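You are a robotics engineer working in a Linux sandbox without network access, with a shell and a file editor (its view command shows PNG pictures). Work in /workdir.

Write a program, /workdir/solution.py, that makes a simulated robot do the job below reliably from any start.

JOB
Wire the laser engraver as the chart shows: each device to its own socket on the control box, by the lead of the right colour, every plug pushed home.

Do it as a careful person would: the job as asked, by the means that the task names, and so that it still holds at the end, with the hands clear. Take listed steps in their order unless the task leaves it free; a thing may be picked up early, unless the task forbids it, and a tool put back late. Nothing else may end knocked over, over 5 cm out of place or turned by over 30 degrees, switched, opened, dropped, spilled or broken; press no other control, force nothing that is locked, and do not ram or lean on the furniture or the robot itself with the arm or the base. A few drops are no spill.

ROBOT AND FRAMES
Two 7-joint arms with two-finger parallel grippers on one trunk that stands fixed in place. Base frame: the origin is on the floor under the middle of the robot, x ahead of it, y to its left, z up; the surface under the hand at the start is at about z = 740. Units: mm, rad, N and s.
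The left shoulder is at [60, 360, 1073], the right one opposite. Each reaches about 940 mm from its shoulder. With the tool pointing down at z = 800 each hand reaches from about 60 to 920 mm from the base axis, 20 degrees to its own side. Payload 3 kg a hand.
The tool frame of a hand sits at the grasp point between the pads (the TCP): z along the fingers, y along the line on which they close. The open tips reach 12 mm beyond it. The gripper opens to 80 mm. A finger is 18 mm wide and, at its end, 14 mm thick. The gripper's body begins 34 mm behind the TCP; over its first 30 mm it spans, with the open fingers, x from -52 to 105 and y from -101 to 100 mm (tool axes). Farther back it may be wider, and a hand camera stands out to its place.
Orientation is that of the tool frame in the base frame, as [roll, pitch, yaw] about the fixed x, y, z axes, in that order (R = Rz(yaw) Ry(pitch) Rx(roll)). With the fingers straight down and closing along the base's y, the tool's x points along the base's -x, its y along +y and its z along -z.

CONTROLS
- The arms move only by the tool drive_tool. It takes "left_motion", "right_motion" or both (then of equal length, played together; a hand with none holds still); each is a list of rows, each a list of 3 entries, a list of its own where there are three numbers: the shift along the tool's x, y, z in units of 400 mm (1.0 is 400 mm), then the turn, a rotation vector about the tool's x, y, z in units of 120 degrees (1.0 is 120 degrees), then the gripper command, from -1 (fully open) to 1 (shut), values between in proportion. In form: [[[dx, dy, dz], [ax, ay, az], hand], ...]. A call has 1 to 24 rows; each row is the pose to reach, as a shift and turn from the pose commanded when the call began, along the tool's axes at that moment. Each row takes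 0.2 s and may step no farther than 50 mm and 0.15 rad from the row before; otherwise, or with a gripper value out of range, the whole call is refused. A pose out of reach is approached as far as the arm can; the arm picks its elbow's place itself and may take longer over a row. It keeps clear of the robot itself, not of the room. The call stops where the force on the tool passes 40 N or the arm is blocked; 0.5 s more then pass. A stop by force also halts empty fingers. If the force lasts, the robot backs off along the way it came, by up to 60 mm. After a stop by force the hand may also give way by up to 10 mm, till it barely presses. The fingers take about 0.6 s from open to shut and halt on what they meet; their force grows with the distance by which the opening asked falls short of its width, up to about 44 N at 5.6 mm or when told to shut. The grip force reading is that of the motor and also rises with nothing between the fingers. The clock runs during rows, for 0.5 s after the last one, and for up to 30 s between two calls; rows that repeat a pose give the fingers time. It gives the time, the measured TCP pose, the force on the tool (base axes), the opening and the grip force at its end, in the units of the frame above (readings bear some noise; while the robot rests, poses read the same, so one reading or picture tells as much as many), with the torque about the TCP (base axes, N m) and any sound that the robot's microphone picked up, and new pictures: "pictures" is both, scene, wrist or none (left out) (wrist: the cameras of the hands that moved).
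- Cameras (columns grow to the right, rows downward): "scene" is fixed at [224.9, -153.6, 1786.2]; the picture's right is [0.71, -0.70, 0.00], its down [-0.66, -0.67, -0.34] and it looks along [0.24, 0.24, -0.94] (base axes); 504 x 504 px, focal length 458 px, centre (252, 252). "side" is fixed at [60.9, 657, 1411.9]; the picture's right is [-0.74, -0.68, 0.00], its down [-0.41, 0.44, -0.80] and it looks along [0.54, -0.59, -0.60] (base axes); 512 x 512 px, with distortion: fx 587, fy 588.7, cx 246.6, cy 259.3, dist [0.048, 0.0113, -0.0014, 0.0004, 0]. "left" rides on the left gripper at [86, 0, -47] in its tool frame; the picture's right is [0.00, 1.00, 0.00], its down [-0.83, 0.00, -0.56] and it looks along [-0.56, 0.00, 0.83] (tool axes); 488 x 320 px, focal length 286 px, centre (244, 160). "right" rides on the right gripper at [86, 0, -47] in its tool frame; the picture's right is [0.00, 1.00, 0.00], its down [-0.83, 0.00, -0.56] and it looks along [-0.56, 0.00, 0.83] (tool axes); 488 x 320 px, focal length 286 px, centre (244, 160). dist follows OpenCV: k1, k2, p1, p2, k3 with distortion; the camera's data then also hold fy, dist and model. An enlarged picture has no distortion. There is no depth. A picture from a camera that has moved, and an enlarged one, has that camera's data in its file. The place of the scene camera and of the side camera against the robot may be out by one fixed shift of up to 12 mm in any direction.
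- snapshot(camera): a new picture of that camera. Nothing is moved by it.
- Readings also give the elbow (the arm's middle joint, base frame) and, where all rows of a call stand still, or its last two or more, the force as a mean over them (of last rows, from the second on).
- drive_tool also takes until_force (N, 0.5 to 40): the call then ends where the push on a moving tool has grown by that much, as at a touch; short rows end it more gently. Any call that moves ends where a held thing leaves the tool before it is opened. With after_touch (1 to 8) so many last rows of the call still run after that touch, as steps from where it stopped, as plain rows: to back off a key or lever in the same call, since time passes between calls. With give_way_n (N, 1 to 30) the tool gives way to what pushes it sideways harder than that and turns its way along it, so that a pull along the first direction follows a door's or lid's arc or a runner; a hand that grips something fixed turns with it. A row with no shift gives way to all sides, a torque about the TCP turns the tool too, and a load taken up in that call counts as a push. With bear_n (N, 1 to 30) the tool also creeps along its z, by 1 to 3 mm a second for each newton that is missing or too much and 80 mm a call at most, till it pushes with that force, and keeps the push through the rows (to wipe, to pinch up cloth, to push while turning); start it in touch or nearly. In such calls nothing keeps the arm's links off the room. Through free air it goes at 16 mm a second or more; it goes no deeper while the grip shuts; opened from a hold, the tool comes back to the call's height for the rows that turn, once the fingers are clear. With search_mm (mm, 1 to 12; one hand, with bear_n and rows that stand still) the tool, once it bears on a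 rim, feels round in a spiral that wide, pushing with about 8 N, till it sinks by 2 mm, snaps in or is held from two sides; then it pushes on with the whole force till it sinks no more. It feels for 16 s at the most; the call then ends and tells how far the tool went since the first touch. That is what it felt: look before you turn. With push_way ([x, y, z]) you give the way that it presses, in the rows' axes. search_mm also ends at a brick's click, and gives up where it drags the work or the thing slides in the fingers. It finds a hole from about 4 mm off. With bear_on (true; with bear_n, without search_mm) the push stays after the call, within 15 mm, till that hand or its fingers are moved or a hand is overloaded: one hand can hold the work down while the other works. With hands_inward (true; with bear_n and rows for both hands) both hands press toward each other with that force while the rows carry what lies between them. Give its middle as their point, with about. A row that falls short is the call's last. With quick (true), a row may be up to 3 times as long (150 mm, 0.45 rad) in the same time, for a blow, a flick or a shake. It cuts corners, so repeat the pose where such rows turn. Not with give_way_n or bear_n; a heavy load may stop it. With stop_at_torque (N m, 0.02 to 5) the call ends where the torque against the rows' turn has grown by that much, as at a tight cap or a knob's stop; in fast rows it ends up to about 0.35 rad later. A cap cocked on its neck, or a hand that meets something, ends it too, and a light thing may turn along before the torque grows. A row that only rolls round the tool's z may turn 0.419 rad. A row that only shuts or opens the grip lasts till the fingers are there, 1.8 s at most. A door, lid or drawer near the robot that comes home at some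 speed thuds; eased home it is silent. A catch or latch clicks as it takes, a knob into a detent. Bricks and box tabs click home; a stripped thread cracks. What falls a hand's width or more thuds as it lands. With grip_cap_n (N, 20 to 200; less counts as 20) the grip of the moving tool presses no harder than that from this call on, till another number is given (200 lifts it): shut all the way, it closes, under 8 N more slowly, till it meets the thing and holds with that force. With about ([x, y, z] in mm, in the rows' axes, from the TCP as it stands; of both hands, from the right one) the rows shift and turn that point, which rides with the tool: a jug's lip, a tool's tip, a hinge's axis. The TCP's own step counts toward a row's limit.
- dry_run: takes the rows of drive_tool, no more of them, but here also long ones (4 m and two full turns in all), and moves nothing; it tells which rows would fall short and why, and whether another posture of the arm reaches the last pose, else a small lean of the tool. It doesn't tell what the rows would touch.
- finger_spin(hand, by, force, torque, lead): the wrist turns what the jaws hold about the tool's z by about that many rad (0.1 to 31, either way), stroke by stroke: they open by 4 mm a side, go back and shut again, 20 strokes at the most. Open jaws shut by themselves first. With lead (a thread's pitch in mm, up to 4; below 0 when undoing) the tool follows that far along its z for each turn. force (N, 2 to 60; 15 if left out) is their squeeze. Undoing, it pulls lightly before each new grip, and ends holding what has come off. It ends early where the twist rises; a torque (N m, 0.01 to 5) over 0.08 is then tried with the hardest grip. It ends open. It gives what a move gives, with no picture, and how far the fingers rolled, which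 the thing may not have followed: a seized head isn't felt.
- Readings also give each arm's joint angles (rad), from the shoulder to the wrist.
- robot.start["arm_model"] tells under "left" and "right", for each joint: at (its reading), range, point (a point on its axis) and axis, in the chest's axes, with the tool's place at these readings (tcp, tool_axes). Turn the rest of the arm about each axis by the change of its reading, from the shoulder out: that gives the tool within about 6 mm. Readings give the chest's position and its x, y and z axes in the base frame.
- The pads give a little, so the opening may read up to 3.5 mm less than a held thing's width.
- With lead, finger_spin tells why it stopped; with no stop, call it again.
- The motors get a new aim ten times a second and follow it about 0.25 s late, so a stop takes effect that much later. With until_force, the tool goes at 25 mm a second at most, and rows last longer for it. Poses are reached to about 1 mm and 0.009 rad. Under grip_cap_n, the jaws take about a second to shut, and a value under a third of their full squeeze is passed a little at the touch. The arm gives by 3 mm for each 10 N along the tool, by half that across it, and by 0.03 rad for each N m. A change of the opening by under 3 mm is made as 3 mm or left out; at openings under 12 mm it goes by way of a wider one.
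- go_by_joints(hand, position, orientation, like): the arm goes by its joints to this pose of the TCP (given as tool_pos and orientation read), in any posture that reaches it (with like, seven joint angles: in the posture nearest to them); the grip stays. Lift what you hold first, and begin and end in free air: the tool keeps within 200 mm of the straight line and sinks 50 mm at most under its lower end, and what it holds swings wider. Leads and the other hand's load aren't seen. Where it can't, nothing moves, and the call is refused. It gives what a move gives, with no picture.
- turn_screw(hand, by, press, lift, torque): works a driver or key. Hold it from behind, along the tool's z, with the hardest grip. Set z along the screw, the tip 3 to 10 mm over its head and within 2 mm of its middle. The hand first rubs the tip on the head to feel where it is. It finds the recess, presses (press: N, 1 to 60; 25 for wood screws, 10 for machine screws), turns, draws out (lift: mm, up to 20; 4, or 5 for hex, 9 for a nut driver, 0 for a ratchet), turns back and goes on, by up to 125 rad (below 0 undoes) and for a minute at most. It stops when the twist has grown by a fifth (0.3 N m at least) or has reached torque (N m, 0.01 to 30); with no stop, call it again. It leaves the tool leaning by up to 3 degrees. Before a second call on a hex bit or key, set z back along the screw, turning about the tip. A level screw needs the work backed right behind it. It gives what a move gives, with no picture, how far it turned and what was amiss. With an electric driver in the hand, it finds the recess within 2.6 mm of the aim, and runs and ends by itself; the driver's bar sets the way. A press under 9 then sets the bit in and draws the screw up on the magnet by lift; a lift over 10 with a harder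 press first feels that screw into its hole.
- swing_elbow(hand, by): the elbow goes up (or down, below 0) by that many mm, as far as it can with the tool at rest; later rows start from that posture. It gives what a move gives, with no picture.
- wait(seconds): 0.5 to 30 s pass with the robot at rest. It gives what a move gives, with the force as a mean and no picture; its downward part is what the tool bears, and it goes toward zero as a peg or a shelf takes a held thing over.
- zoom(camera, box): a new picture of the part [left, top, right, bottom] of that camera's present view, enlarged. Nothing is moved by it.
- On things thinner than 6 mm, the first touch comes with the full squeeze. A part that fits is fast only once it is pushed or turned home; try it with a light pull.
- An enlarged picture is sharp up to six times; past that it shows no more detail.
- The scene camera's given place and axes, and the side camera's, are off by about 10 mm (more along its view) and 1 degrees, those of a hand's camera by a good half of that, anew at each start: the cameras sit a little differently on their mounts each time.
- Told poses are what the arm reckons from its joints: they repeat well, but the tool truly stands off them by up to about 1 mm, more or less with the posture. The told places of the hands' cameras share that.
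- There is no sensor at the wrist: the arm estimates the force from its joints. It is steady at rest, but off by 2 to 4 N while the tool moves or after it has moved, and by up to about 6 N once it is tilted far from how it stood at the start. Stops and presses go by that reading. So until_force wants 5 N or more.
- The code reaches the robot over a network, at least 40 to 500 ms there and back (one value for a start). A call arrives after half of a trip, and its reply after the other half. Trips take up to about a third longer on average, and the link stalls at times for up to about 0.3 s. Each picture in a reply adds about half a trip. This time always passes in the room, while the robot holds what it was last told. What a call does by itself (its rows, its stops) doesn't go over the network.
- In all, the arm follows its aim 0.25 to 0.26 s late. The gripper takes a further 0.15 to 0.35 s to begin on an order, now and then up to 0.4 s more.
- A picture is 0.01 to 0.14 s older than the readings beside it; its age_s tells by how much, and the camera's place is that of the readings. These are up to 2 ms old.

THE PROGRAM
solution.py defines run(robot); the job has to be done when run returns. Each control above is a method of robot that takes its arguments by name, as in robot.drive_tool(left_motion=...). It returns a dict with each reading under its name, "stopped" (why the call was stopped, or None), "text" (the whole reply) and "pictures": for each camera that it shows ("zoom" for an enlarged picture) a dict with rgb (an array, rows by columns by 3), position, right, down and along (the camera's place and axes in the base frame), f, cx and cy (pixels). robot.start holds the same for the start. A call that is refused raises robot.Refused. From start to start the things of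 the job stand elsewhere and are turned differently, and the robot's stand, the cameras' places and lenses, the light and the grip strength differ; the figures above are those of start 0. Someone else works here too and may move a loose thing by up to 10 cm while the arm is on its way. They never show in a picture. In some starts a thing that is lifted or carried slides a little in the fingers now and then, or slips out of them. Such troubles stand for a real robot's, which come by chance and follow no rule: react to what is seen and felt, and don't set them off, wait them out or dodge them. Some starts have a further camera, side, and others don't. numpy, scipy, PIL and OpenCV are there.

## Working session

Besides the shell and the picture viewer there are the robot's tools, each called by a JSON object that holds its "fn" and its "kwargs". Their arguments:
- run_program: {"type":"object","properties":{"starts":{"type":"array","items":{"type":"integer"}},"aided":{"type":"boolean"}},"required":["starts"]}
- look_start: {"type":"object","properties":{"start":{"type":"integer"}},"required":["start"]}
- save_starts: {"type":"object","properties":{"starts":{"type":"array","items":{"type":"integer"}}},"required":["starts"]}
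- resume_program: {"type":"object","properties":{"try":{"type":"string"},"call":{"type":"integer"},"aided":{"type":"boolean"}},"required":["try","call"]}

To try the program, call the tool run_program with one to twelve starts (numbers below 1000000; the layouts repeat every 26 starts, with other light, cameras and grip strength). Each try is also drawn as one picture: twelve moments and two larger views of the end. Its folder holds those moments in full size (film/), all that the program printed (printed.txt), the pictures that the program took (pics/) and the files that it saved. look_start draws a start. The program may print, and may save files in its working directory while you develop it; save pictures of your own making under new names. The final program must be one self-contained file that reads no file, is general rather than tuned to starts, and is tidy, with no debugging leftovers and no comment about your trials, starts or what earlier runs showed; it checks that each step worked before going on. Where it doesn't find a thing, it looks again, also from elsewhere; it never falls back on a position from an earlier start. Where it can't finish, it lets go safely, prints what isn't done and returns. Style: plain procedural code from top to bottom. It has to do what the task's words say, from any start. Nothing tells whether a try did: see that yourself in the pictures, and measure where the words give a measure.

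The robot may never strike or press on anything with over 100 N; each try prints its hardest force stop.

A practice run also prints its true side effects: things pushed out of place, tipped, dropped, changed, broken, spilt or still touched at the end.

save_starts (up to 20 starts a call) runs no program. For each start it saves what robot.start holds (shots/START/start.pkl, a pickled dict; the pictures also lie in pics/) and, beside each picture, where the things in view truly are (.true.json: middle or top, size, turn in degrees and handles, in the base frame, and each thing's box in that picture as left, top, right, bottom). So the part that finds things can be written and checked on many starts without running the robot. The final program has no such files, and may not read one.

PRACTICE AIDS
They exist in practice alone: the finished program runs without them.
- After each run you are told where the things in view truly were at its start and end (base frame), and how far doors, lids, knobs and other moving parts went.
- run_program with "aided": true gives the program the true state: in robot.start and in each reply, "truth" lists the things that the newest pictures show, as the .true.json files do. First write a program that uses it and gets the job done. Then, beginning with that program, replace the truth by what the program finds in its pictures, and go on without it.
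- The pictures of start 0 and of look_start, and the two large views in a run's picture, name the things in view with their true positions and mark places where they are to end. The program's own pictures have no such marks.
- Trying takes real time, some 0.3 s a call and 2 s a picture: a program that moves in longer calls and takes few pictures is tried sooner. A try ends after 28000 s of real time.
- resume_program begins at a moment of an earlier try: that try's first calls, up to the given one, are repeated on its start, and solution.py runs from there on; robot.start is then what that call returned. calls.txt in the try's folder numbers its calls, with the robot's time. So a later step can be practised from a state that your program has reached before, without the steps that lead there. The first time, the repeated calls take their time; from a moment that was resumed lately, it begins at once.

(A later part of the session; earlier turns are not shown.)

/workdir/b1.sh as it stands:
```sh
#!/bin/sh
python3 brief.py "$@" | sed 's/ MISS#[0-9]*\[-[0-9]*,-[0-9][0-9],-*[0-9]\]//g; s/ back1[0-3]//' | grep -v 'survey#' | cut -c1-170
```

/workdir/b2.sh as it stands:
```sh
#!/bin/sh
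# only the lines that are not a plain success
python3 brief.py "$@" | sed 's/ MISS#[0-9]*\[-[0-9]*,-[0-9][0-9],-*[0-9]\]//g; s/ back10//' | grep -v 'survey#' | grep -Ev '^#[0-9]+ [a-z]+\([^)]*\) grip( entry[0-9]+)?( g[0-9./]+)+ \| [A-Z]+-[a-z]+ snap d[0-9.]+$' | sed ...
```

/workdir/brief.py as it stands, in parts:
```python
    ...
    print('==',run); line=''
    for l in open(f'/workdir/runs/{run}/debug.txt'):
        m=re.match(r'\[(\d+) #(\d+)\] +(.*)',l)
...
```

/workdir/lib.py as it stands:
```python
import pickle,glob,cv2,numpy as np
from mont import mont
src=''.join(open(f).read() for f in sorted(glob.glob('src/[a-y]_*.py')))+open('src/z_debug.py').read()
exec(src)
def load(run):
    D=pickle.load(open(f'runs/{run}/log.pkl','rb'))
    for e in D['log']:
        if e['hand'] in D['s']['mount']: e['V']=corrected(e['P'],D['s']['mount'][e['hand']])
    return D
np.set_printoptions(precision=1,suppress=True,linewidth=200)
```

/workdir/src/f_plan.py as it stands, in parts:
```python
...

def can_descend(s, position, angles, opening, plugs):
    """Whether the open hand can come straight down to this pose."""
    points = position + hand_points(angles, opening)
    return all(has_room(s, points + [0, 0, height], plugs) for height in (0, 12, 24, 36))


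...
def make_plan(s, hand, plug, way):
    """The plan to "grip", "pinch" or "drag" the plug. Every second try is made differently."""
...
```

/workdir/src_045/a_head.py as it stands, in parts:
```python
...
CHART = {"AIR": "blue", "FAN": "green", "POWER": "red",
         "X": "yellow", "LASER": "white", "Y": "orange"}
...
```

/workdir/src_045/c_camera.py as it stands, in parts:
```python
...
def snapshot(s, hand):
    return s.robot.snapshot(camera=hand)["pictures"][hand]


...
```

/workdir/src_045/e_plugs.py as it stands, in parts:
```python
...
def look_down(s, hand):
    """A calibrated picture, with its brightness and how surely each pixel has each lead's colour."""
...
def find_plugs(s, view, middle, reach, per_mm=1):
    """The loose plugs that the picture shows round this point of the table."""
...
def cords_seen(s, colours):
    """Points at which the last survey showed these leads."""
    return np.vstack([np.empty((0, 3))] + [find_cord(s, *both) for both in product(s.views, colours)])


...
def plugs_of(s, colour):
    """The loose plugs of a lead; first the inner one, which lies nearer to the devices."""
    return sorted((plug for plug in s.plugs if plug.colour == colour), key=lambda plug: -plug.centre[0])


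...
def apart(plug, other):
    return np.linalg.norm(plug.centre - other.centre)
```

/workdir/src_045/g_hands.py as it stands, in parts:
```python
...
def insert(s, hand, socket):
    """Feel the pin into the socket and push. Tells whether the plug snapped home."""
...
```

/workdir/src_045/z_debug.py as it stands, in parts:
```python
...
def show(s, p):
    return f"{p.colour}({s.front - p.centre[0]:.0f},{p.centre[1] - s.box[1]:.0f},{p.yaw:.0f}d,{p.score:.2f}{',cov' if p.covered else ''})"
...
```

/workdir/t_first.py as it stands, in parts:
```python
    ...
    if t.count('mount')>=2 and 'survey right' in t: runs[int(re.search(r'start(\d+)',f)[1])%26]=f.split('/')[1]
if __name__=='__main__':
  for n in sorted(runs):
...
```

{"fn": "run_program", "kwargs": {"starts": [79,87,115,117,107,109,116,119,127,122,100,102], "aided": true}}

```text
start 79: the program ran to its end; ended at 1587 s after 668 calls; force stops 1, the hardest at 42 N; side effects: none; picture: runs/045_start79/film.png
truly, at the start (base frame, mm): blue lead middle [624.0, 313.0, 743.0]; blue plug middle [680.0, 233.0, 747.0], turned -68.0 degrees; blue plug middle [642.0, 216.0, 747.0], turned 117.0 degrees; green lead middle [471.0, 318.0, 743.0]; green plug middle [513.0, 197.0, 747.0], turned -117.0 degrees; green plug middle [471.0, 191.0, 747.0], turned -117.0 degrees; red lead middle [664.0, 288.0, 744.0]; red plug middle [688.0, 132.0, 747.0], turned -87.0 degrees; red plug middle [646.0, 133.0, 747.0], turned -91.0 degrees; yellow lead middle [494.0, -74.0, 742.0]; yellow plug middle [512.0, 97.0, 747.0], turned -127.0 degrees; yellow plug middle [470.0, 97.0, 747.0], turned -120.0 degrees; white lead middle [634.0, -1.0, 747.0]; white plug middle [599.0, 125.0, 747.0],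 turned 137.0 degrees; white plug middle [561.0, 109.0, 747.0], turned -67.0 degrees; orange lead middle [604.0, -72.0, 743.0]
truly, at the end (base frame, mm): blue lead middle [658.0, 250.0, 760.0]; blue plug middle [751.0, 295.0, 780.0], turned -137.0 degrees; blue plug middle [751.0, 210.0, 780.0], turned -168.0 degrees; green lead middle [640.0, 286.0, 760.0]; green plug middle [751.0, 400.0, 780.0], turned 97.0 degrees; green plug middle [751.0, 170.0, 780.0], turned -105.0 degrees; red lead middle [626.0, 316.0, 753.0]; red plug middle [751.0, 505.0, 780.0], turned -169.0 degrees; red plug middle [751.0, 130.0, 780.0], turned -145.0 degrees; yellow lead middle [626.0, -128.0, 774.0]; yellow plug middle [751.0, -335.0, 830.0], turned 19.0 degrees; yellow plug middle [751.0, 90.0, 780.0], turned -90.0 degrees; white lead middle [680.0, -74.0, 774.0]; white plug middle [751.0, -205.0, 830.0], turned 61.0 degrees; white plug middle [751.0, 50.0, 780.0], turned -91.0 degrees; orange lead middle [664.0, -59.0, 780.0]
All twelve plugs are home.

start 87: the program ran to its end; ended at 1228 s after 549 calls; force stops 0; side effects: none; picture: runs/045_start87/film.png
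truly, at the start (base frame, mm): blue lead middle [558.0, 138.0, 743.0]; blue plug middle [628.0, 69.0, 747.0], turned -72.0 degrees; blue plug middle [593.0, 46.0, 747.0], turned -63.0 degrees; green lead middle [430.0, 127.0, 743.0]; green plug middle [456.0, 1.0, 747.0], turned -124.0 degrees; green plug middle [414.0, 0.0, 747.0], turned -124.0 degrees; red lead middle [587.0, 121.0, 743.0]; red plug middle [660.0, -18.0, 747.0], turned -70.0 degrees; red plug middle [621.0, -33.0, 747.0], turned -70.0 degrees; yellow lead middle [467.0, -180.0, 742.0]; yellow plug middle [551.0, -33.0, 747.0], turned 59.0 degrees; yellow plug middle [514.0, -13.0, 747.0], turned 70.0 degrees; white lead middle [504.0, -265.0, 742.0]; white plug middle [544.0, -137.0, 747.0], turned -132.0 degrees; white plug middle [502.0, -132.0, 747.0], turned -155.0 degrees; orange lead middle [707.0, -262.0, 743.0]
truly, at the end (base frame, mm): blue lead middle [608.0, 104.0, 761.0]; blue plug middle [701.0, 145.0, 780.0], turned 131.0 degrees; blue plug middle [701.0, 60.0, 780.0], turned -148.0 degrees; green lead middle [590.0, 136.0, 759.0]; green plug middle [701.0, 250.0, 780.0], turned 171.0 degrees; green plug middle [701.0, 20.0, 780.0], turned -135.0 degrees; red lead middle [576.0, 172.0, 754.0]; red plug middle [701.0, 355.0, 780.0], turned -129.0 degrees; red plug middle [701.0, -20.0, 780.0], turned -145.0 degrees; yellow lead middle [579.0, -274.0, 769.0]; yellow plug middle [701.0, -485.0, 830.0], turned -11.0 degrees; yellow plug middle [701.0, -60.0, 780.0], turned -64.0 degrees; white lead middle [593.0, -233.0, 774.0]; white plug middle [701.0, -355.0, 830.0], turned -39.0 degrees; white plug middle [701.0, -100.0, 780.0], turned -22.0 degrees; orange lead middle [608.0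, -184.0, 761.0]
All twelve plugs are home.

start 115: the program ran to its end; ended at 1294 s after 565 calls; force stops 0; side effects: none; picture: runs/045_start115/film.png
truly, at the start (base frame, mm): blue lead middle [608.0, 405.0, 744.0]; blue plug middle [671.0, 327.0, 747.0], turned 59.0 degrees; blue plug middle [634.0, 314.0, 748.0], turned -61.0 degrees; green lead middle [442.0, 374.0, 743.0]; green plug middle [453.0, 246.0, 747.0], turned -131.0 degrees; green plug middle [411.0, 250.0, 747.0], turned -131.0 degrees; red lead middle [575.0, 307.0, 743.0]; red plug middle [626.0, 158.0, 747.0], turned -12.0 degrees; red plug middle [587.0, 145.0, 747.0], turned -55.0 degrees; yellow lead middle [459.0, -177.0, 743.0]; yellow plug middle [474.0, -10.0, 747.0], turned 102.0 degrees; yellow plug middle [395.0, -6.0, 748.0], turned -73.0 degrees; white lead middle [454.0, -42.0, 744.0]; white plug middle [529.0, 58.0, 747.0], turned -73.0 degrees; white plug middle [480.0, 98.0, 747.0], turned -39.0 degrees; orange lead middle [576.0, -99.0, 743.0]
truly, at the end (base frame, mm): blue lead middle [613.0, 325.0, 766.0]; blue plug middle [701.0, 345.0, 780.0], turned 110.0 degrees; blue plug middle [701.0, 260.0, 780.0], turned 127.0 degrees; green lead middle [590.0, 336.0, 758.0]; green plug middle [701.0, 450.0, 780.0], turned 119.0 degrees; green plug middle [701.0, 220.0, 780.0], turned -164.0 degrees; red lead middle [619.0, 356.0, 756.0]; red plug middle [701.0, 555.0, 780.0], turned 91.0 degrees; red plug middle [701.0, 180.0, 780.0], turned -84.0 degrees; yellow lead middle [635.0, -73.0, 795.0]; yellow plug middle [701.0, -285.0, 830.0], turned -5.0 degrees; yellow plug middle [701.0, 140.0, 780.0], turned 103.0 degrees; white lead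 middle [607.0, -23.0, 774.0]; white plug middle [700.0, -155.0, 829.0], turned -27.0 degrees; white plug middle [701.0, 100.0, 780.0], turned -75.0 degrees; orange lead middle [609.0, 13.0, 760.0]
All twelve plugs are home.

start 117: the program ran to its end; ended at 1154 s after 527 calls; force stops 0; side effects: none; picture: runs/045_start117/film.png
truly, at the start (base frame, mm): blue lead middle [731.0, 233.0, 743.0]; blue plug middle [717.0, 134.0, 747.0], turned 78.0 degrees; blue plug middle [679.0, 152.0, 747.0], turned -149.0 degrees; green lead middle [433.0, 138.0, 741.0]; green plug middle [511.0, 37.0, 747.0], turned -157.0 degrees; green plug middle [474.0, 17.0, 747.0], turned -122.0 degrees; red lead middle [608.0, 164.0, 742.0]; red plug middle [599.0, 1.0, 747.0], turned 84.0 degrees; red plug middle [561.0, 19.0, 747.0], turned -105.0 degrees; yellow lead middle [543.0, -355.0, 742.0]; yellow plug middle [520.0, -184.0, 747.0], turned -114.0 degrees; yellow plug middle [480.0, -194.0, 747.0], turned -107.0 degrees; white lead middle [636.0, -318.0, 743.0]; white plug middle [656.0, -186.0, 747.0], turned -90.0 degrees; white plug middle [615.0, -186.0, 747.0], turned -163.0 degrees; orange lead middle [659.0, -196.0, 754.0]
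truly, at the end (base frame, mm): blue lead middle [659.0, 146.0, 760.0]; blue plug middle [751.0, 195.0, 780.0], turned 171.0 degrees; blue plug middle [751.0, 110.0, 780.0], turned -178.0 degrees; green lead middle [639.0, 193.0, 771.0]; green plug middle [751.0, 300.0, 780.0], turned -138.0 degrees; green plug middle [751.0, 70.0, 780.0], turned -98.0 degrees; red lead middle [647.0, 215.0, 768.0]; red plug middle [751.0, 405.0, 780.0], turned -141.0 degrees; red plug middle [751.0, 30.0, 780.0], turned 50.0 degrees; yellow lead middle [628.0, -225.0, 770.0]; yellow plug middle [751.0, -435.0, 830.0], turned 41.0 degrees; yellow plug middle [750.0, -10.0, 780.0], turned -137.0 degrees; white lead middle [643.0, -183.0, 773.0]; white plug middle [751.0, -305.0, 830.0], turned 28.0 degrees; white plug middle [751.0, -50.0, 780.0], turned -56.0 degrees; orange lead middle [666.0, -141.0, 774.0]
All twelve plugs are home.

start 107: the program ran to its end; ended at 1113 s after 513 calls; force stops 0; side effects: none; picture: runs/045_start107/film.png
truly, at the start (base frame, mm): blue lead middle [722.0, 185.0, 743.0]; blue plug middle [697.0, 90.0, 747.0], turned -129.0 degrees; blue plug middle [659.0, 110.0, 747.0], turned -122.0 degrees; green lead middle [538.0, 289.0, 743.0]; green plug middle [509.0, 164.0, 747.0], turned -2.0 degrees; green plug middle [470.0, 180.0, 747.0], turned 78.0 degrees; red lead middle [530.0, 207.0, 745.0]; red plug middle [587.0, 61.0, 747.0], turned -103.0 degrees; red plug middle [546.0, 51.0, 747.0], turned -115.0 degrees; yellow lead middle [477.0, -104.0, 742.0]; yellow plug middle [499.0, 68.0, 747.0], turned -128.0 degrees; yellow plug middle [457.0, 68.0, 747.0], turned -121.0 degrees; white lead middle [640.0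, -214.0, 742.0]; white plug middle [658.0, -82.0, 747.0], turned -122.0 degrees; white plug middle [616.0, -83.0, 747.0], turned -96.0 degrees; orange lead middle [748.0, -166.0, 743.0]
truly, at the end (base frame, mm): blue lead middle [658.0, 201.0, 761.0]; blue plug middle [751.0, 245.0, 780.0], turned 112.0 degrees; blue plug middle [751.0, 160.0, 780.0], turned -127.0 degrees; green lead middle [647.0, 244.0, 774.0]; green plug middle [751.0, 350.0, 780.0], turned 115.0 degrees; green plug middle [751.0, 120.0, 780.0], turned -52.0 degrees; red lead middle [627.0, 263.0, 754.0]; red plug middle [751.0, 455.0, 780.0], turned 108.0 degrees; red plug middle [751.0, 80.0, 780.0], turned -111.0 degrees; yellow lead middle [626.0, -178.0, 774.0]; yellow plug middle [751.0, -385.0, 830.0], turned -5.0 degrees; yellow plug middle [751.0, 40.0, 780.0], turned -91.0 degrees; white lead middle [642.0, -132.0, 774.0]; white plug middle [751.0, -255.0, 830.0], turned -52.0 degrees; white plug middle [751.0, 0.0, 780.0], turned -134.0 degrees; orange lead middle [658.0, -83.0, 761.0]
All twelve plugs are home.

start 109: the program ran to its end; ended at 1116 s after 482 calls; force stops 0; side effects: none; picture: runs/045_start109/film.png
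truly, at the start (base frame, mm): blue lead middle [594.0, 119.0, 743.0]; blue plug middle [647.0, 37.0, 747.0], turned -30.0 degrees; blue plug middle [608.0, 22.0, 747.0], turned -68.0 degrees; green lead middle [485.0, 129.0, 743.0]; green plug middle [457.0, 5.0, 747.0], turned -156.0 degrees; green plug middle [418.0, 20.0, 747.0], turned -164.0 degrees; red lead middle [574.0, 111.0, 743.0]; red plug middle [594.0, -48.0, 747.0], turned -179.0 degrees; red plug middle [552.0, -49.0, 747.0], turned 171.0 degrees; yellow lead middle [490.0, -372.0, 742.0]; yellow plug middle [473.0, -200.0, 747.0], turned -108.0 degrees; yellow plug middle [432.0, -209.0, 747.0], turned -122.0 degrees; white lead middle [541.0, -309.0, 742.0]; white plug middle [556.0, -177.0, 747.0], turned -95.0 degrees; white plug middle [514.0, -178.0, 747.0], turned 66.0 degrees; orange lead middle [678.0, -256.0, 743.0]
truly, at the end (base frame, mm): blue lead middle [613.0, 125.0, 766.0]; blue plug middle [701.0, 145.0, 779.0], turned -146.0 degrees; blue plug middle [701.0, 60.0, 780.0], turned -102.0 degrees; green lead middle [591.0, 136.0, 758.0]; green plug middle [701.0, 250.0, 780.0], turned -173.0 degrees; green plug middle [701.0, 20.0, 780.0], turned -106.0 degrees; red lead middle [621.0, 156.0, 757.0]; red plug middle [701.0, 355.0, 780.0], turned 106.0 degrees; red plug middle [701.0, -20.0, 780.0], turned 70.0 degrees; yellow lead middle [576.0, -277.0, 782.0]; yellow plug middle [701.0, -485.0, 830.0], turned 53.0 degrees; yellow plug middle [701.0, -60.0, 780.0], turned 112.0 degrees; white lead middle [591.0, -235.0, 779.0]; white plug middle [701.0, -355.0, 830.0], turned -77.0 degrees; white plug middle [701.0, -100.0, 780.0], turned -90.0 degrees; orange lead middle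 [608.0, -183.0, 761.0]
All twelve plugs are home.

start 116: the program ran to its end; ended at 1272 s after 473 calls; force stops 0; side effects: none; picture: runs/045_start116/film.png
truly, at the start (base frame, mm): blue lead middle [600.0, 265.0, 743.0]; blue plug middle [639.0, 174.0, 747.0], turned -79.0 degrees; blue plug middle [597.0, 167.0, 747.0], turned -100.0 degrees; green lead middle [463.0, 323.0, 743.0]; green plug middle [465.0, 196.0, 747.0], turned -164.0 degrees; green plug middle [424.0, 200.0, 747.0], turned 158.0 degrees; red lead middle [521.0, 340.0, 743.0]; red plug middle [554.0, 182.0, 747.0], turned 5.0 degrees; red plug middle [512.0, 182.0, 747.0], turned -18.0 degrees; yellow lead middle [344.0, -9.0, 666.0]; yellow plug middle [441.0, 76.0, 748.0], turned -137.0 degrees; yellow plug middle [416.0, 104.0, 748.0], turned -126.0 degrees; white lead middle [493.0, -99.0, 742.0]; white plug middle [541.0, 25.0, 747.0], turned -135.0 degrees; white plug middle [500.0, 34.0, 747.0], turned -110.0 degrees; orange lead middle [682.0, -45.0, 743.0]
truly, at the end (base frame, mm): blue lead middle [608.0, 301.0, 760.0]; blue plug middle [701.0, 345.0, 780.0], turned -139.0 degrees; blue plug middle [701.0, 260.0, 780.0], turned -142.0 degrees; green lead middle [589.0, 339.0, 763.0]; green plug middle [701.0, 450.0, 780.0], turned 128.0 degrees; green plug middle [701.0, 220.0, 780.0], turned -91.0 degrees; red lead middle [579.0, 369.0, 756.0]; red plug middle [701.0, 555.0, 780.0], turned 139.0 degrees; red plug middle [701.0, 180.0, 780.0], turned 102.0 degrees; yellow lead middle [578.0, -76.0, 769.0]; yellow plug middle [701.0, -285.0, 830.0], turned -16.0 degrees; yellow plug middle [701.0, 140.0, 780.0], turned -75.0 degrees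; white lead middle [593.0, -33.0, 774.0]; white plug middle [701.0, -155.0, 830.0], turned -51.0 degrees; white plug middle [701.0, 100.0, 780.0], turned -153.0 degrees; orange lead middle [608.0, 16.0, 761.0]
All twelve plugs are home.

start 119: the program ran to its end; ended at 1309 s after 494 calls; force stops 0; side effects: none; picture: runs/045_start119/film.png
truly, at the start (base frame, mm): blue lead middle [643.0, 95.0, 743.0]; blue plug middle [651.0, -3.0, 747.0], turned -110.0 degrees; blue plug middle [609.0, 3.0, 747.0], turned -102.0 degrees; green lead middle [487.0, 147.0, 743.0]; green plug middle [459.0, 22.0, 747.0], turned -165.0 degrees; green plug middle [420.0, 38.0, 747.0], turned 172.0 degrees; red lead middle [485.0, 100.0, 746.0]; red plug middle [507.0, -54.0, 747.0], turned -98.0 degrees; red plug middle [465.0, -52.0, 747.0], turned -82.0 degrees; yellow lead middle [540.0, -374.0, 742.0]; yellow plug middle [568.0, -204.0, 747.0], turned -162.0 degrees; yellow plug middle [526.0, -202.0, 747.0], turned -163.0 degrees; white lead middle [531.0, -260.0, 743.0]; white plug middle [542.0, -127.0, 747.0], turned 180.0 degrees; white plug middle [500.0, -131.0, 747.0], turned -168.0 degrees; orange lead middle [641.0, -300.0, 743.0]
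truly, at the end (base frame, mm): blue lead middle [608.0, 101.0, 761.0]; blue plug middle [701.0, 145.0, 780.0], turned 17.0 degrees; blue plug middle [701.0, 60.0, 780.0], turned 180.0 degrees; green lead middle [591.0, 136.0, 759.0]; green plug middle [701.0, 250.0, 780.0], turned 139.0 degrees; green plug middle [701.0, 20.0, 780.0], turned -164.0 degrees; red lead middle [578.0, 161.0, 757.0]; red plug middle [701.0, 355.0, 780.0], turned 100.0 degrees; red plug middle [701.0, -20.0, 780.0], turned -102.0 degrees; yellow lead middle [606.0, -274.0, 786.0]; yellow plug middle [701.0, -485.0, 830.0], turned 77.0 degrees; yellow plug middle [701.0, -60.0, 780.0], turned 158.0 degrees; white lead middle [610.0, -239.0, 778.0]; white plug middle [701.0, -355.0, 830.0], turned -41.0 degrees; white plug middle [701.0, -100.0, 780.0], turned -90.0 degrees; orange lead middle [608.0, -184.0, 760.0]
All twelve plugs are home.

start 127: the program ran to its end; ended at 905 s after 446 calls; force stops 0; side effects: none; picture: runs/045_start127/film.png
truly, at the start (base frame, mm): blue lead middle [581.0, 123.0, 743.0]; blue plug middle [567.0, 24.0, 747.0], turned 78.0 degrees; blue plug middle [529.0, 42.0, 747.0], turned -148.0 degrees; green lead middle [378.0, 232.0, 743.0]; green plug middle [374.0, 113.0, 747.0], turned -85.0 degrees; green plug middle [325.0, 108.0, 747.0], turned 106.0 degrees; red lead middle [450.0, 187.0, 742.0]; red plug middle [463.0, 29.0, 747.0], turned 93.0 degrees; red plug middle [420.0, 31.0, 747.0], turned -88.0 degrees; yellow lead middle [348.0, -258.0, 742.0]; yellow plug middle [372.0, -87.0, 747.0], turned -129.0 degrees; yellow plug middle [330.0, -86.0, 747.0], turned -122.0 degrees; white lead middle [437.0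, -223.0, 742.0]; white plug middle [453.0, -91.0, 747.0], turned -121.0 degrees; white plug middle [412.0, -92.0, 747.0], turned -96.0 degrees; orange lead middle [611.0, -292.0, 743.0]
truly, at the end (base frame, mm): blue lead middle [508.0, 146.0, 762.0]; blue plug middle [601.0, 195.0, 780.0], turned 0.0 degrees; blue plug middle [601.0, 110.0, 780.0], turned 96.0 degrees; green lead middle [490.0, 186.0, 762.0]; green plug middle [601.0, 300.0, 780.0], turned 62.0 degrees; green plug middle [601.0, 70.0, 780.0], turned 54.0 degrees; red lead middle [487.0, 223.0, 773.0]; red plug middle [601.0, 405.0, 780.0], turned 72.0 degrees; red plug middle [601.0, 30.0, 780.0], turned 140.0 degrees; yellow lead middle [477.0, -228.0, 784.0]; yellow plug middle [601.0, -435.0, 830.0], turned 63.0 degrees; yellow plug middle [600.0, -10.0, 781.0], turned 7.0 degrees; white lead middle [492.0, -182.0, 774.0]; white plug middle [600.0, -305.0, 830.0], turned -163.0 degrees; white plug middle [601.0, -50.0, 780.0], turned -164.0 degrees; orange lead middle [611.0, -292.0, 743.0]
Not done: no plug in Y on the control box, Y on the device

start 122: the program ran to its end; ended at 1034 s after 445 calls; force stops 0; side effects: none; picture: runs/045_start122/film.png
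truly, at the start (base frame, mm): blue lead middle [638.0, 267.0, 745.0]; blue plug middle [702.0, 192.0, 747.0], turned -62.0 degrees; blue plug middle [665.0, 171.0, 747.0], turned -62.0 degrees; green lead middle [523.0, 331.0, 743.0]; green plug middle [523.0, 203.0, 747.0], turned -136.0 degrees; green plug middle [482.0, 210.0, 747.0], turned -136.0 degrees; red lead middle [640.0, 258.0, 743.0]; red plug middle [598.0, 103.0, 747.0], turned 67.0 degrees; red plug middle [559.0, 121.0, 747.0], turned -98.0 degrees; yellow lead middle [524.0, -115.0, 742.0]; yellow plug middle [503.0, 57.0, 747.0], turned 155.0 degrees; yellow plug middle [462.0, 46.0, 747.0], turned -95.0 degrees; white lead middle [599.0, -159.0, 742.0]; white plug middle [599.0, -26.0, 747.0], turned -94.0 degrees; white plug middle [558.0, -32.0, 747.0], turned 45.0 degrees; orange lead middle [695.0, -65.0, 743.0]
truly, at the end (base frame, mm): blue lead middle [661.0, 253.0, 763.0]; blue plug middle [751.0, 295.0, 780.0], turned -149.0 degrees; blue plug middle [751.0, 210.0, 780.0], turned -124.0 degrees; green lead middle [640.0, 286.0, 761.0]; green plug middle [751.0, 400.0, 780.0], turned 169.0 degrees; green plug middle [751.0, 170.0, 780.0], turned -111.0 degrees; red lead middle [678.0, 296.0, 766.0]; red plug middle [751.0, 505.0, 780.0], turned -106.0 degrees; red plug middle [751.0, 130.0, 780.0], turned 80.0 degrees; yellow lead middle [627.0, -128.0, 782.0]; yellow plug middle [751.0, -335.0, 830.0], turned 67.0 degrees; yellow plug middle [751.0, 90.0, 780.0], turned 102.0 degrees; white lead middle [645.0, -87.0, 785.0]; white plug middle [751.0, -205.0, 830.0], turned -67.0 degrees; white plug middle [751.0, 50.0, 780.0], turned 91.0 degrees; orange lead middle [658.0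, -33.0, 761.0]
All twelve plugs are home.

start 100: the program ran to its end; ended at 1330 s after 653 calls; force stops 0; side effects: none; picture: runs/045_start100/film.png
truly, at the start (base frame, mm): blue lead middle [725.0, 219.0, 743.0]; blue plug middle [699.0, 123.0, 747.0], turned 68.0 degrees; blue plug middle [663.0, 144.0, 747.0], turned -172.0 degrees; green lead middle [522.0, 129.0, 743.0]; green plug middle [524.0, 1.0, 747.0], turned -115.0 degrees; green plug middle [482.0, 7.0, 747.0], turned -130.0 degrees; red lead middle [546.0, 301.0, 742.0]; red plug middle [610.0, 154.0, 747.0], turned -83.0 degrees; red plug middle [570.0, 142.0, 747.0], turned -50.0 degrees; yellow lead middle [532.0, -124.0, 745.0]; yellow plug middle [626.0, 16.0, 747.0], turned -120.0 degrees; yellow plug middle [591.0, 39.0, 747.0], turned 68.0 degrees; white lead middle [610.0, -182.0, 742.0]; white plug middle [586.0, -49.0, 747.0], turned -167.0 degrees; white plug middle [548.0, -67.0, 747.0], turned 164.0 degrees; orange lead middle [728.0, -241.0, 743.0]
truly, at the end (base frame, mm): blue lead middle [658.0, 146.0, 761.0]; blue plug middle [751.0, 195.0, 780.0], turned 144.0 degrees; blue plug middle [751.0, 109.0, 780.0], turned 94.0 degrees; green lead middle [640.0, 185.0, 759.0]; green plug middle [751.0, 300.0, 780.0], turned 166.0 degrees; green plug middle [751.0, 70.0, 780.0], turned -131.0 degrees; red lead middle [629.0, 217.0, 756.0]; red plug middle [751.0, 405.0, 780.0], turned 95.0 degrees; red plug middle [751.0, 30.0, 780.0], turned 151.0 degrees; yellow lead middle [634.0, -238.0, 770.0]; yellow plug middle [751.0, -435.0, 830.0], turned 56.0 degrees; yellow plug middle [751.0, -10.0, 780.0], turned -90.0 degrees; white lead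 middle [654.0, -182.0, 773.0]; white plug middle [751.0, -305.0, 830.0], turned 78.0 degrees; white plug middle [751.0, -50.0, 780.0], turned -61.0 degrees; orange lead middle [658.0, -134.0, 761.0]
All twelve plugs are home.

start 102: the program ran to its end; ended at 1205 s after 499 calls; force stops 0; side effects: none; picture: runs/045_start102/film.png
truly, at the start (base frame, mm): blue lead middle [702.0, 302.0, 743.0]; blue plug middle [725.0, 206.0, 747.0], turned -101.0 degrees; blue plug middle [683.0, 205.0, 747.0], turned -93.0 degrees; green lead middle [487.0, 277.0, 743.0]; green plug middle [514.0, 152.0, 747.0], turned 175.0 degrees; green plug middle [472.0, 150.0, 747.0], turned -121.0 degrees; red lead middle [574.0, 250.0, 742.0]; red plug middle [655.0, 112.0, 747.0], turned -77.0 degrees; red plug middle [617.0, 95.0, 747.0], turned 170.0 degrees; yellow lead middle [507.0, -106.0, 742.0]; yellow plug middle [522.0, 69.0, 747.0], turned -50.0 degrees; yellow plug middle [480.0, 62.0, 747.0], turned -111.0 degrees; white lead middle [542.0, -145.0, 745.0]; white plug middle [600.0, -31.0, 747.0], turned -6.0 degrees; white plug middle [580.0, -14.0, 747.0], turned -118.0 degrees; orange lead middle [743.0, -134.0, 743.0]
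truly, at the end (base frame, mm): blue lead middle [658.0, 251.0, 760.0]; blue plug middle [751.0, 295.0, 780.0], turned 128.0 degrees; blue plug middle [751.0, 210.0, 780.0], turned -179.0 degrees; green lead middle [640.0, 286.0, 760.0]; green plug middle [751.0, 400.0, 780.0], turned 96.0 degrees; green plug middle [751.0, 170.0, 780.0], turned -128.0 degrees; red lead middle [628.0, 318.0, 755.0]; red plug middle [751.0, 505.0, 780.0], turned 125.0 degrees; red plug middle [751.0, 130.0, 780.0], turned -170.0 degrees; yellow lead middle [627.0, -128.0, 783.0]; yellow plug middle [751.0, -335.0, 830.0], turned 9.0 degrees; yellow plug middle [751.0, 90.0, 780.0], turned 112.0 degrees; white lead middle [643.0, -82.0, 774.0]; white plug middle [751.0, -205.0, 830.0], turned -27.0 degrees; white plug middle [751.0, 50.0, 780.0], turned -58.0 degrees; orange lead middle [658.0, -33.0, 760.0]
All twelve plugs are home.
```

```bash
cd /workdir; cp -r src src_045; sh b2.sh $(cd runs; ls -d 045_*) | grep -v "^again$" | sed -E 's/ back1[0-3]//' | grep -Ev '^#[0-9]+ [a-z]+\([^)]*\) grip( entry[0-9]+)?( askew-?[0-9]+)?( g[0-9./]+)+ \| [A-Z]+-[a-z]+ (snap d[0-9.]+|None d[0-9.]+ \[[^]]*\] push:snap)$' | cut -c1-200
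```

```text
== 045_start100
#87 blue(101,136,-120d,0.68) pinch put[-25,7]g27.4
#176 green(237,8,-100d,0.72) grip g13.2/11.3 | FAN-dev None d3.5 [13.5 -0.7 3.4] push:None | FAN-dev snap d7.7
#241 white(177,-106,60d,0.46) pinch hover:none
#266 white(176,-104,-110d,0.42) grip UNTWIST True [1.541, 0.654, -1.079, 1.92
#292 white(176,-105,-110d,0.37) grip UNTWIST True [1.546, 0.658, -1.086, 1.92
#318 white(176,-104,70d,0.33) pinch hover:none
#343 white(176,-105,60d,0.27) drag
#368 white(177,-105,-110d,0.23) drag hover:none hover:none hover:none
#393 orange(111,-186,130d,0.68) grip
#400 orange(109,-186,130d,0.61) pinch put[-30,-28]g27.4
== 045_start102

#64 blue(81,98,-90d,0.75) pinch put[-39,0]g27.4
#222 white(185,-123,70d,0.76) pinch put[-25,7]g27.4
#266 orange(73,-161,110d,0.67) pinch put[-47,-14]g27.4
#308 orange(53,-177,-30d,0.66) grip askew-7 g12.9/10.3 | Y-dev None d3.4 [13.7 0.3 -0.4] push:None | Y-dev snap d7.5
#358 yellow(242,-41,90d,0.75) grip g12.9/10.3 | X-dev snap d7.8 MISS#378[0,-16,-2]
== 045_start107
#64 blue(105,51,-120d,0.70) pinch put[-28,7]g27.4
#153 red(237,-2,-80d,0.65) pinch put[40,0]g27.4
#263 white(150,-143,70d,0.74) pinch put[-61,14]g27.4
#284 orange(67,-143,110d,0.69) pinch put[-52,-14]g27.4
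== 045_start109
#233 orange(77,-127,100d,0.68) pinch put[-43,-7]g27.4
#298 white(214,-139,100d,0.83) pinch put[-60,21]g27.4
again UNTWIST True [2.637, -0.965, -1.89, 1.75
== 045_start115

#327 yellow(251,-120,130d,0.60) pinch no pinch 15.00
#344 yellow(248,-111,130d,0.52) pinch put[-25,-28]g27.5
#384 yellow(221,-261,120d,0.66) grip g14.1/7.5 g13.2/7.4F no grip 4.80
#407 yellow(236,-260,140d,0.57) grip g13.4/7.5 g13.2/7.4 g13.0/7.5 g12.8/12.2 STOP#435[-5,1,-1] carry failed 12.80 [-1.1, -0.8, 1.1] put[5,28]g12.8
#447 yellow(271,-219,130d,0.67) grip g13.0/8.4F | X-box snap d7.2
== 045_start116

#233 orange(66,-112,100d,0.66) pinch put[-54,-7]g27.4
== 045_start117
#64 blue(84,144,-110d,0.67) pinch put[-70,49]g27.3
#129 red(165,-6,-110d,0.73) grip g13.2/10.9 | POWER-dev None d3.1 [11.2 -0.4 0.2] push:None | POWER-dev snap d8.9
#156 red(228,22,-90d,0.73) pinch put[36,0]g27.3
== 045_start119
#64 blue(104,46,-100d,0.72) pinch put[-30,7]g27.4
#214 green(291,83,-120d,0.70) grip g12.9/10.9 OFF[-33.4, -0.1, -2.2]t90 | FAN-box snap d7.3
#265 orange(88,-163,90d,0.72) pinch put[-31,0]g27.4
#330 yellow(205,-163,100d,0.66) grip g13.3/8.9 OFF[-31.2, 0.8, 2.9]t92 | X-box snap d9.6
== 045_start122

#206 white(165,-135,100d,0.79) grip g13.0/11.6 | LASER-dev snap d7.2 MISS#226[0,-13,0]
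#281 white(228,-147,110d,0.61) grip g13.2/9.8 OFF[-32.8, 1.1, 3.6]t92 | LASER-box snap d9.5
#304 yellow(263,-51,110d,0.68) grip g13.0/10.5 | X-dev snap d6.3 MISS#324[0,-16,-1]
== 045_start127
#64 blue(84,34,-110d,0.70) pinch put[-36,28]g27.4
#129 red(152,15,-90d,0.77) grip g13.0/10.0 | POWER-dev snap d7.3 UNTWIST True [-1.585, 0.148, 1.475, 2.45
== 045_start79

#112 red(97,-22,-60d,0.64) pinch put[-106,-49]g27.4
#129 red(72,23,-90d,0.72) pinch no pinch 0.00
#142 red(61,10,-70d,0.66) pinch put[-57,-21]g27.4
#182 red(223,-12,-110d,0.68) drag STOP#186[1,0,4]
#192 red(224,-13,-110d,0.62) drag STOP#198[0,0,4]
#204 yellow(251,-13,90d,0.69) pinch put[5,49]g27.4
#221 white(203,-1,110d,0.65) drag put[-65,-56]g3.2
#238 red(223,-13,-110d,0.58) pinch put[32,-21]g27.4 cord hover 193.25 -38.36 78.07 672 cord descend 192.21 -31.89 74.91 596 cord held 13.70
#290 green(251,93,-80d,0.69) grip g13.0/10.8 | FAN-dev None d2.2 [15.9 0.5 -2.] push:None | FAN-dev snap d7.5
#345 orange(128,-90,60d,0.68) grip g13.1/10.2 | Y-box None d4.8 [30.6 0.1 -0.3] put[-33,14]g13.1
#401 orange(151,-40,70d,0.65) grip g13.1/9.4F | Y-box snap d7.8
#453 white(280,-75,140d,0.62) grip g13.3/9.7 OFF[-37.1, 0.1, 2.6]t87 | LASER-box None d2.5 [19.4 1.1 -0.2] push:None | LASER-box None d5.1 [21.5 1.3 -0.5] push:None put[53,35]g13.1 MISS#484[-13,2,-3]
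#487 white(221,-39,80d,0.75) grip g13.1/8.7F | LASER-box snap d6.9
#510 yellow(264,-6,90d,0.66) pinch put[31,0]g27.4
#527 yellow(230,-6,90d,0.68) grip g13.1/10.7 | X-dev snap d7.0 MISS#547[0,-13,-1]
== 045_start87
#112 red(97,9,-60d,0.68) pinch put[-70,-56]g27.4
#129 red(57,23,-60d,0.70) pinch put[-62,-35]g27.4
#169 red(182,-51,-70d,0.70) grip g13.2/10.4 OFF[-35.6, -0.7, 1.4]t82 | POWER-box None d1.2 [18.5 0.5 2.7] | POWER-box None d4.1 [19.8 0.3 1.2] push:None put[39,7]g13.2
#202 red(145,-41,-70d,0.69) grip g13.2/7.4F g13.2/7.4F g13.0/11.5F | POWER-box snap d7.5
#313 orange(69,-145,120d,0.72) pinch put[-51,-14]g27.4
#379 white(214,-90,90d,0.50) grip g13.2/11.4 OFF[-36.7, 1.9, -0.4]t90 | LASER-box snap d7.4
#402 yellow(165,9,60d,0.68) grip entry40 g13.2/11.1 | X-dev None d3.4 [15.3 -0.3 3.3] push:None | X-dev snap d7.3
```

```bash
cd /workdir; ls src; grep -E "survey right|choice" runs/045_start127/debug.txt | sed -n '7,22p' | cut -c1-230; grep -h "passed its limit" runs/045_*/joints.txt | cut -c1-170
```

```text
a_head.py
b_motion.py
c_camera.py
d_sockets.py
e_plugs.py
f_plan.py
g_hands.py
z_debug.py
[411 #199] choice green(287,100,-110d,0.69) grip 26
[472 #225] survey right 3 white(204,-101,90d,0.84) white(163,-100,90d,0.83) yellow(242,-97,90d,0.71) orange(51,-215,110d,0.65) yellow(283,-96,90d,0.63) orange(9,-204,110d,0.55)
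[472 #225] choice white(163,-100,90d,0.83) grip 26
[531 #250] survey right 3 white(203,-104,90d,0.83) yellow(242,-97,90d,0.72) yellow(283,-96,90d,0.66) orange(50,-215,110d,0.66) orange(9,-204,110d,0.54)
[542 #256] survey right 3 white(203,-104,90d,0.86) yellow(242,-98,90d,0.72) orange(49,-217,100d,0.65) yellow(283,-97,90d,0.63) orange(8,-204,110d,0.52)
[564 #268] survey right 6 orange(50,-216,110d,0.65) orange(9,-204,110d,0.54)
[576 #274] survey right 3 orange(49,-216,100d,0.65) orange(9,-204,110d,0.59)
[587 #280] survey right 3 orange(50,-216,110d,0.66) orange(8,-205,110d,0.56)
[597 #286] survey right 3 orange(49,-217,100d,0.65) orange(8,-204,110d,0.52)
[604 #290] survey right 2 white(203,-104,90d,0.83) yellow(242,-98,90d,0.71) yellow(283,-97,90d,0.68)
[604 #290] choice white(203,-104,90d,0.83) grip 26
[654 #313] survey right 2 yellow(242,-98,90d,0.71) yellow(283,-97,90d,0.63)
[654 #313] choice yellow(242,-98,90d,0.71) grip 26
[723 #338] survey right 2 yellow(304,-105,110d,0.68)
[723 #338] choice yellow(304,-105,110d,0.68) grip 26
[788 #363] survey right 2 orange(50,-216,110d,0.63) orange(9,-206,100d,0.53)
470 r [744, 50, 789] [0, 15, -1] q[0.7, 1.1, -0.1, 1.2, -0.1, 0.7, 0.6] e[319, -176, 1148] F[-7, -4, 2] g13.1  stopped in row 8 (right hand): the force on the tool passed
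```

```bash
cd /workdir && cat > t_state.py <<'E'
import sys,re
from lib import *
class R:
    def snapshot(self,camera): return {'pictures':{camera:self.P}}
def state(run,n,filled=None):
    """the planner's state after the survey that ended with call n"""
    D=load(run); s=SimpleNamespace(**D['s']); s.tries=[]; s.robot=R(); s.views=[]; seen=[]
    if filled is None:
        filled=[]
        for l in open(f'runs/{run}/debug.txt'):
            m=re.match(r'\[\d+ #(\d+)\] (.*)',l)
            if not m or int(m[1])>n: continue
            if m[2].startswith('insert'): last=re.match(r'insert (\S+ on the (control box|device))',m[2])[1]
            if m[2].startswith(('insert','push on')) and 'snap' in m[2]: filled.append(last)
    for k in s.sockets: k.filled=k.name in filled
    E={e['n']:e for e in D['log'] if e['tag']=='survey'}; ns=[]
    while n in E: ns.insert(0,n); n-=2
    for n in ns[-9:]:
        s.robot.P=E[n]['P']; hand=E[n]['hand']; v=look_down(s,hand); s.views.append(v); seen+=find_plugs(s,v,v['position']+[50,0,0],250)
    loose=[k.colour for k in s.sockets if not k.filled]; s.plugs=[]
    for p in sorted(seen,key=lambda p:-p.score):
        if all(apart(p,o)>12 for o in s.plugs) and len(plugs_of(s,p.colour))<loose.count(p.colour): s.plugs.append(p)
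    s.loops=cords_seen(s,set(CHART.values())-set(loose))
    return s,hand
def report(s,hand,colours):
    for p in s.plugs:
        if p.colour in colours:
            P={w:make_plan(s,hand,p,w) for w in ('grip','pinch','drag')}
            print('  ',show(s,p),*[f'{w}{np.round(P[w].angles).astype(int).tolist()}' for w in P if P[w]])
if __name__=='__main__':
    s,hand=state(sys.argv[1],int(sys.argv[2])); report(s,hand,sys.argv[3])
E
grep -n "survey right" runs/045_start127/debug.txt | head -4 | cut -c1-40
```

```text
86:[472 #225] survey right 3 white(204,-
96:[531 #250] survey right 3 white(203,-
97:[542 #256] survey right 3 white(203,-
98:[564 #268] survey right 6 orange(50,-
```

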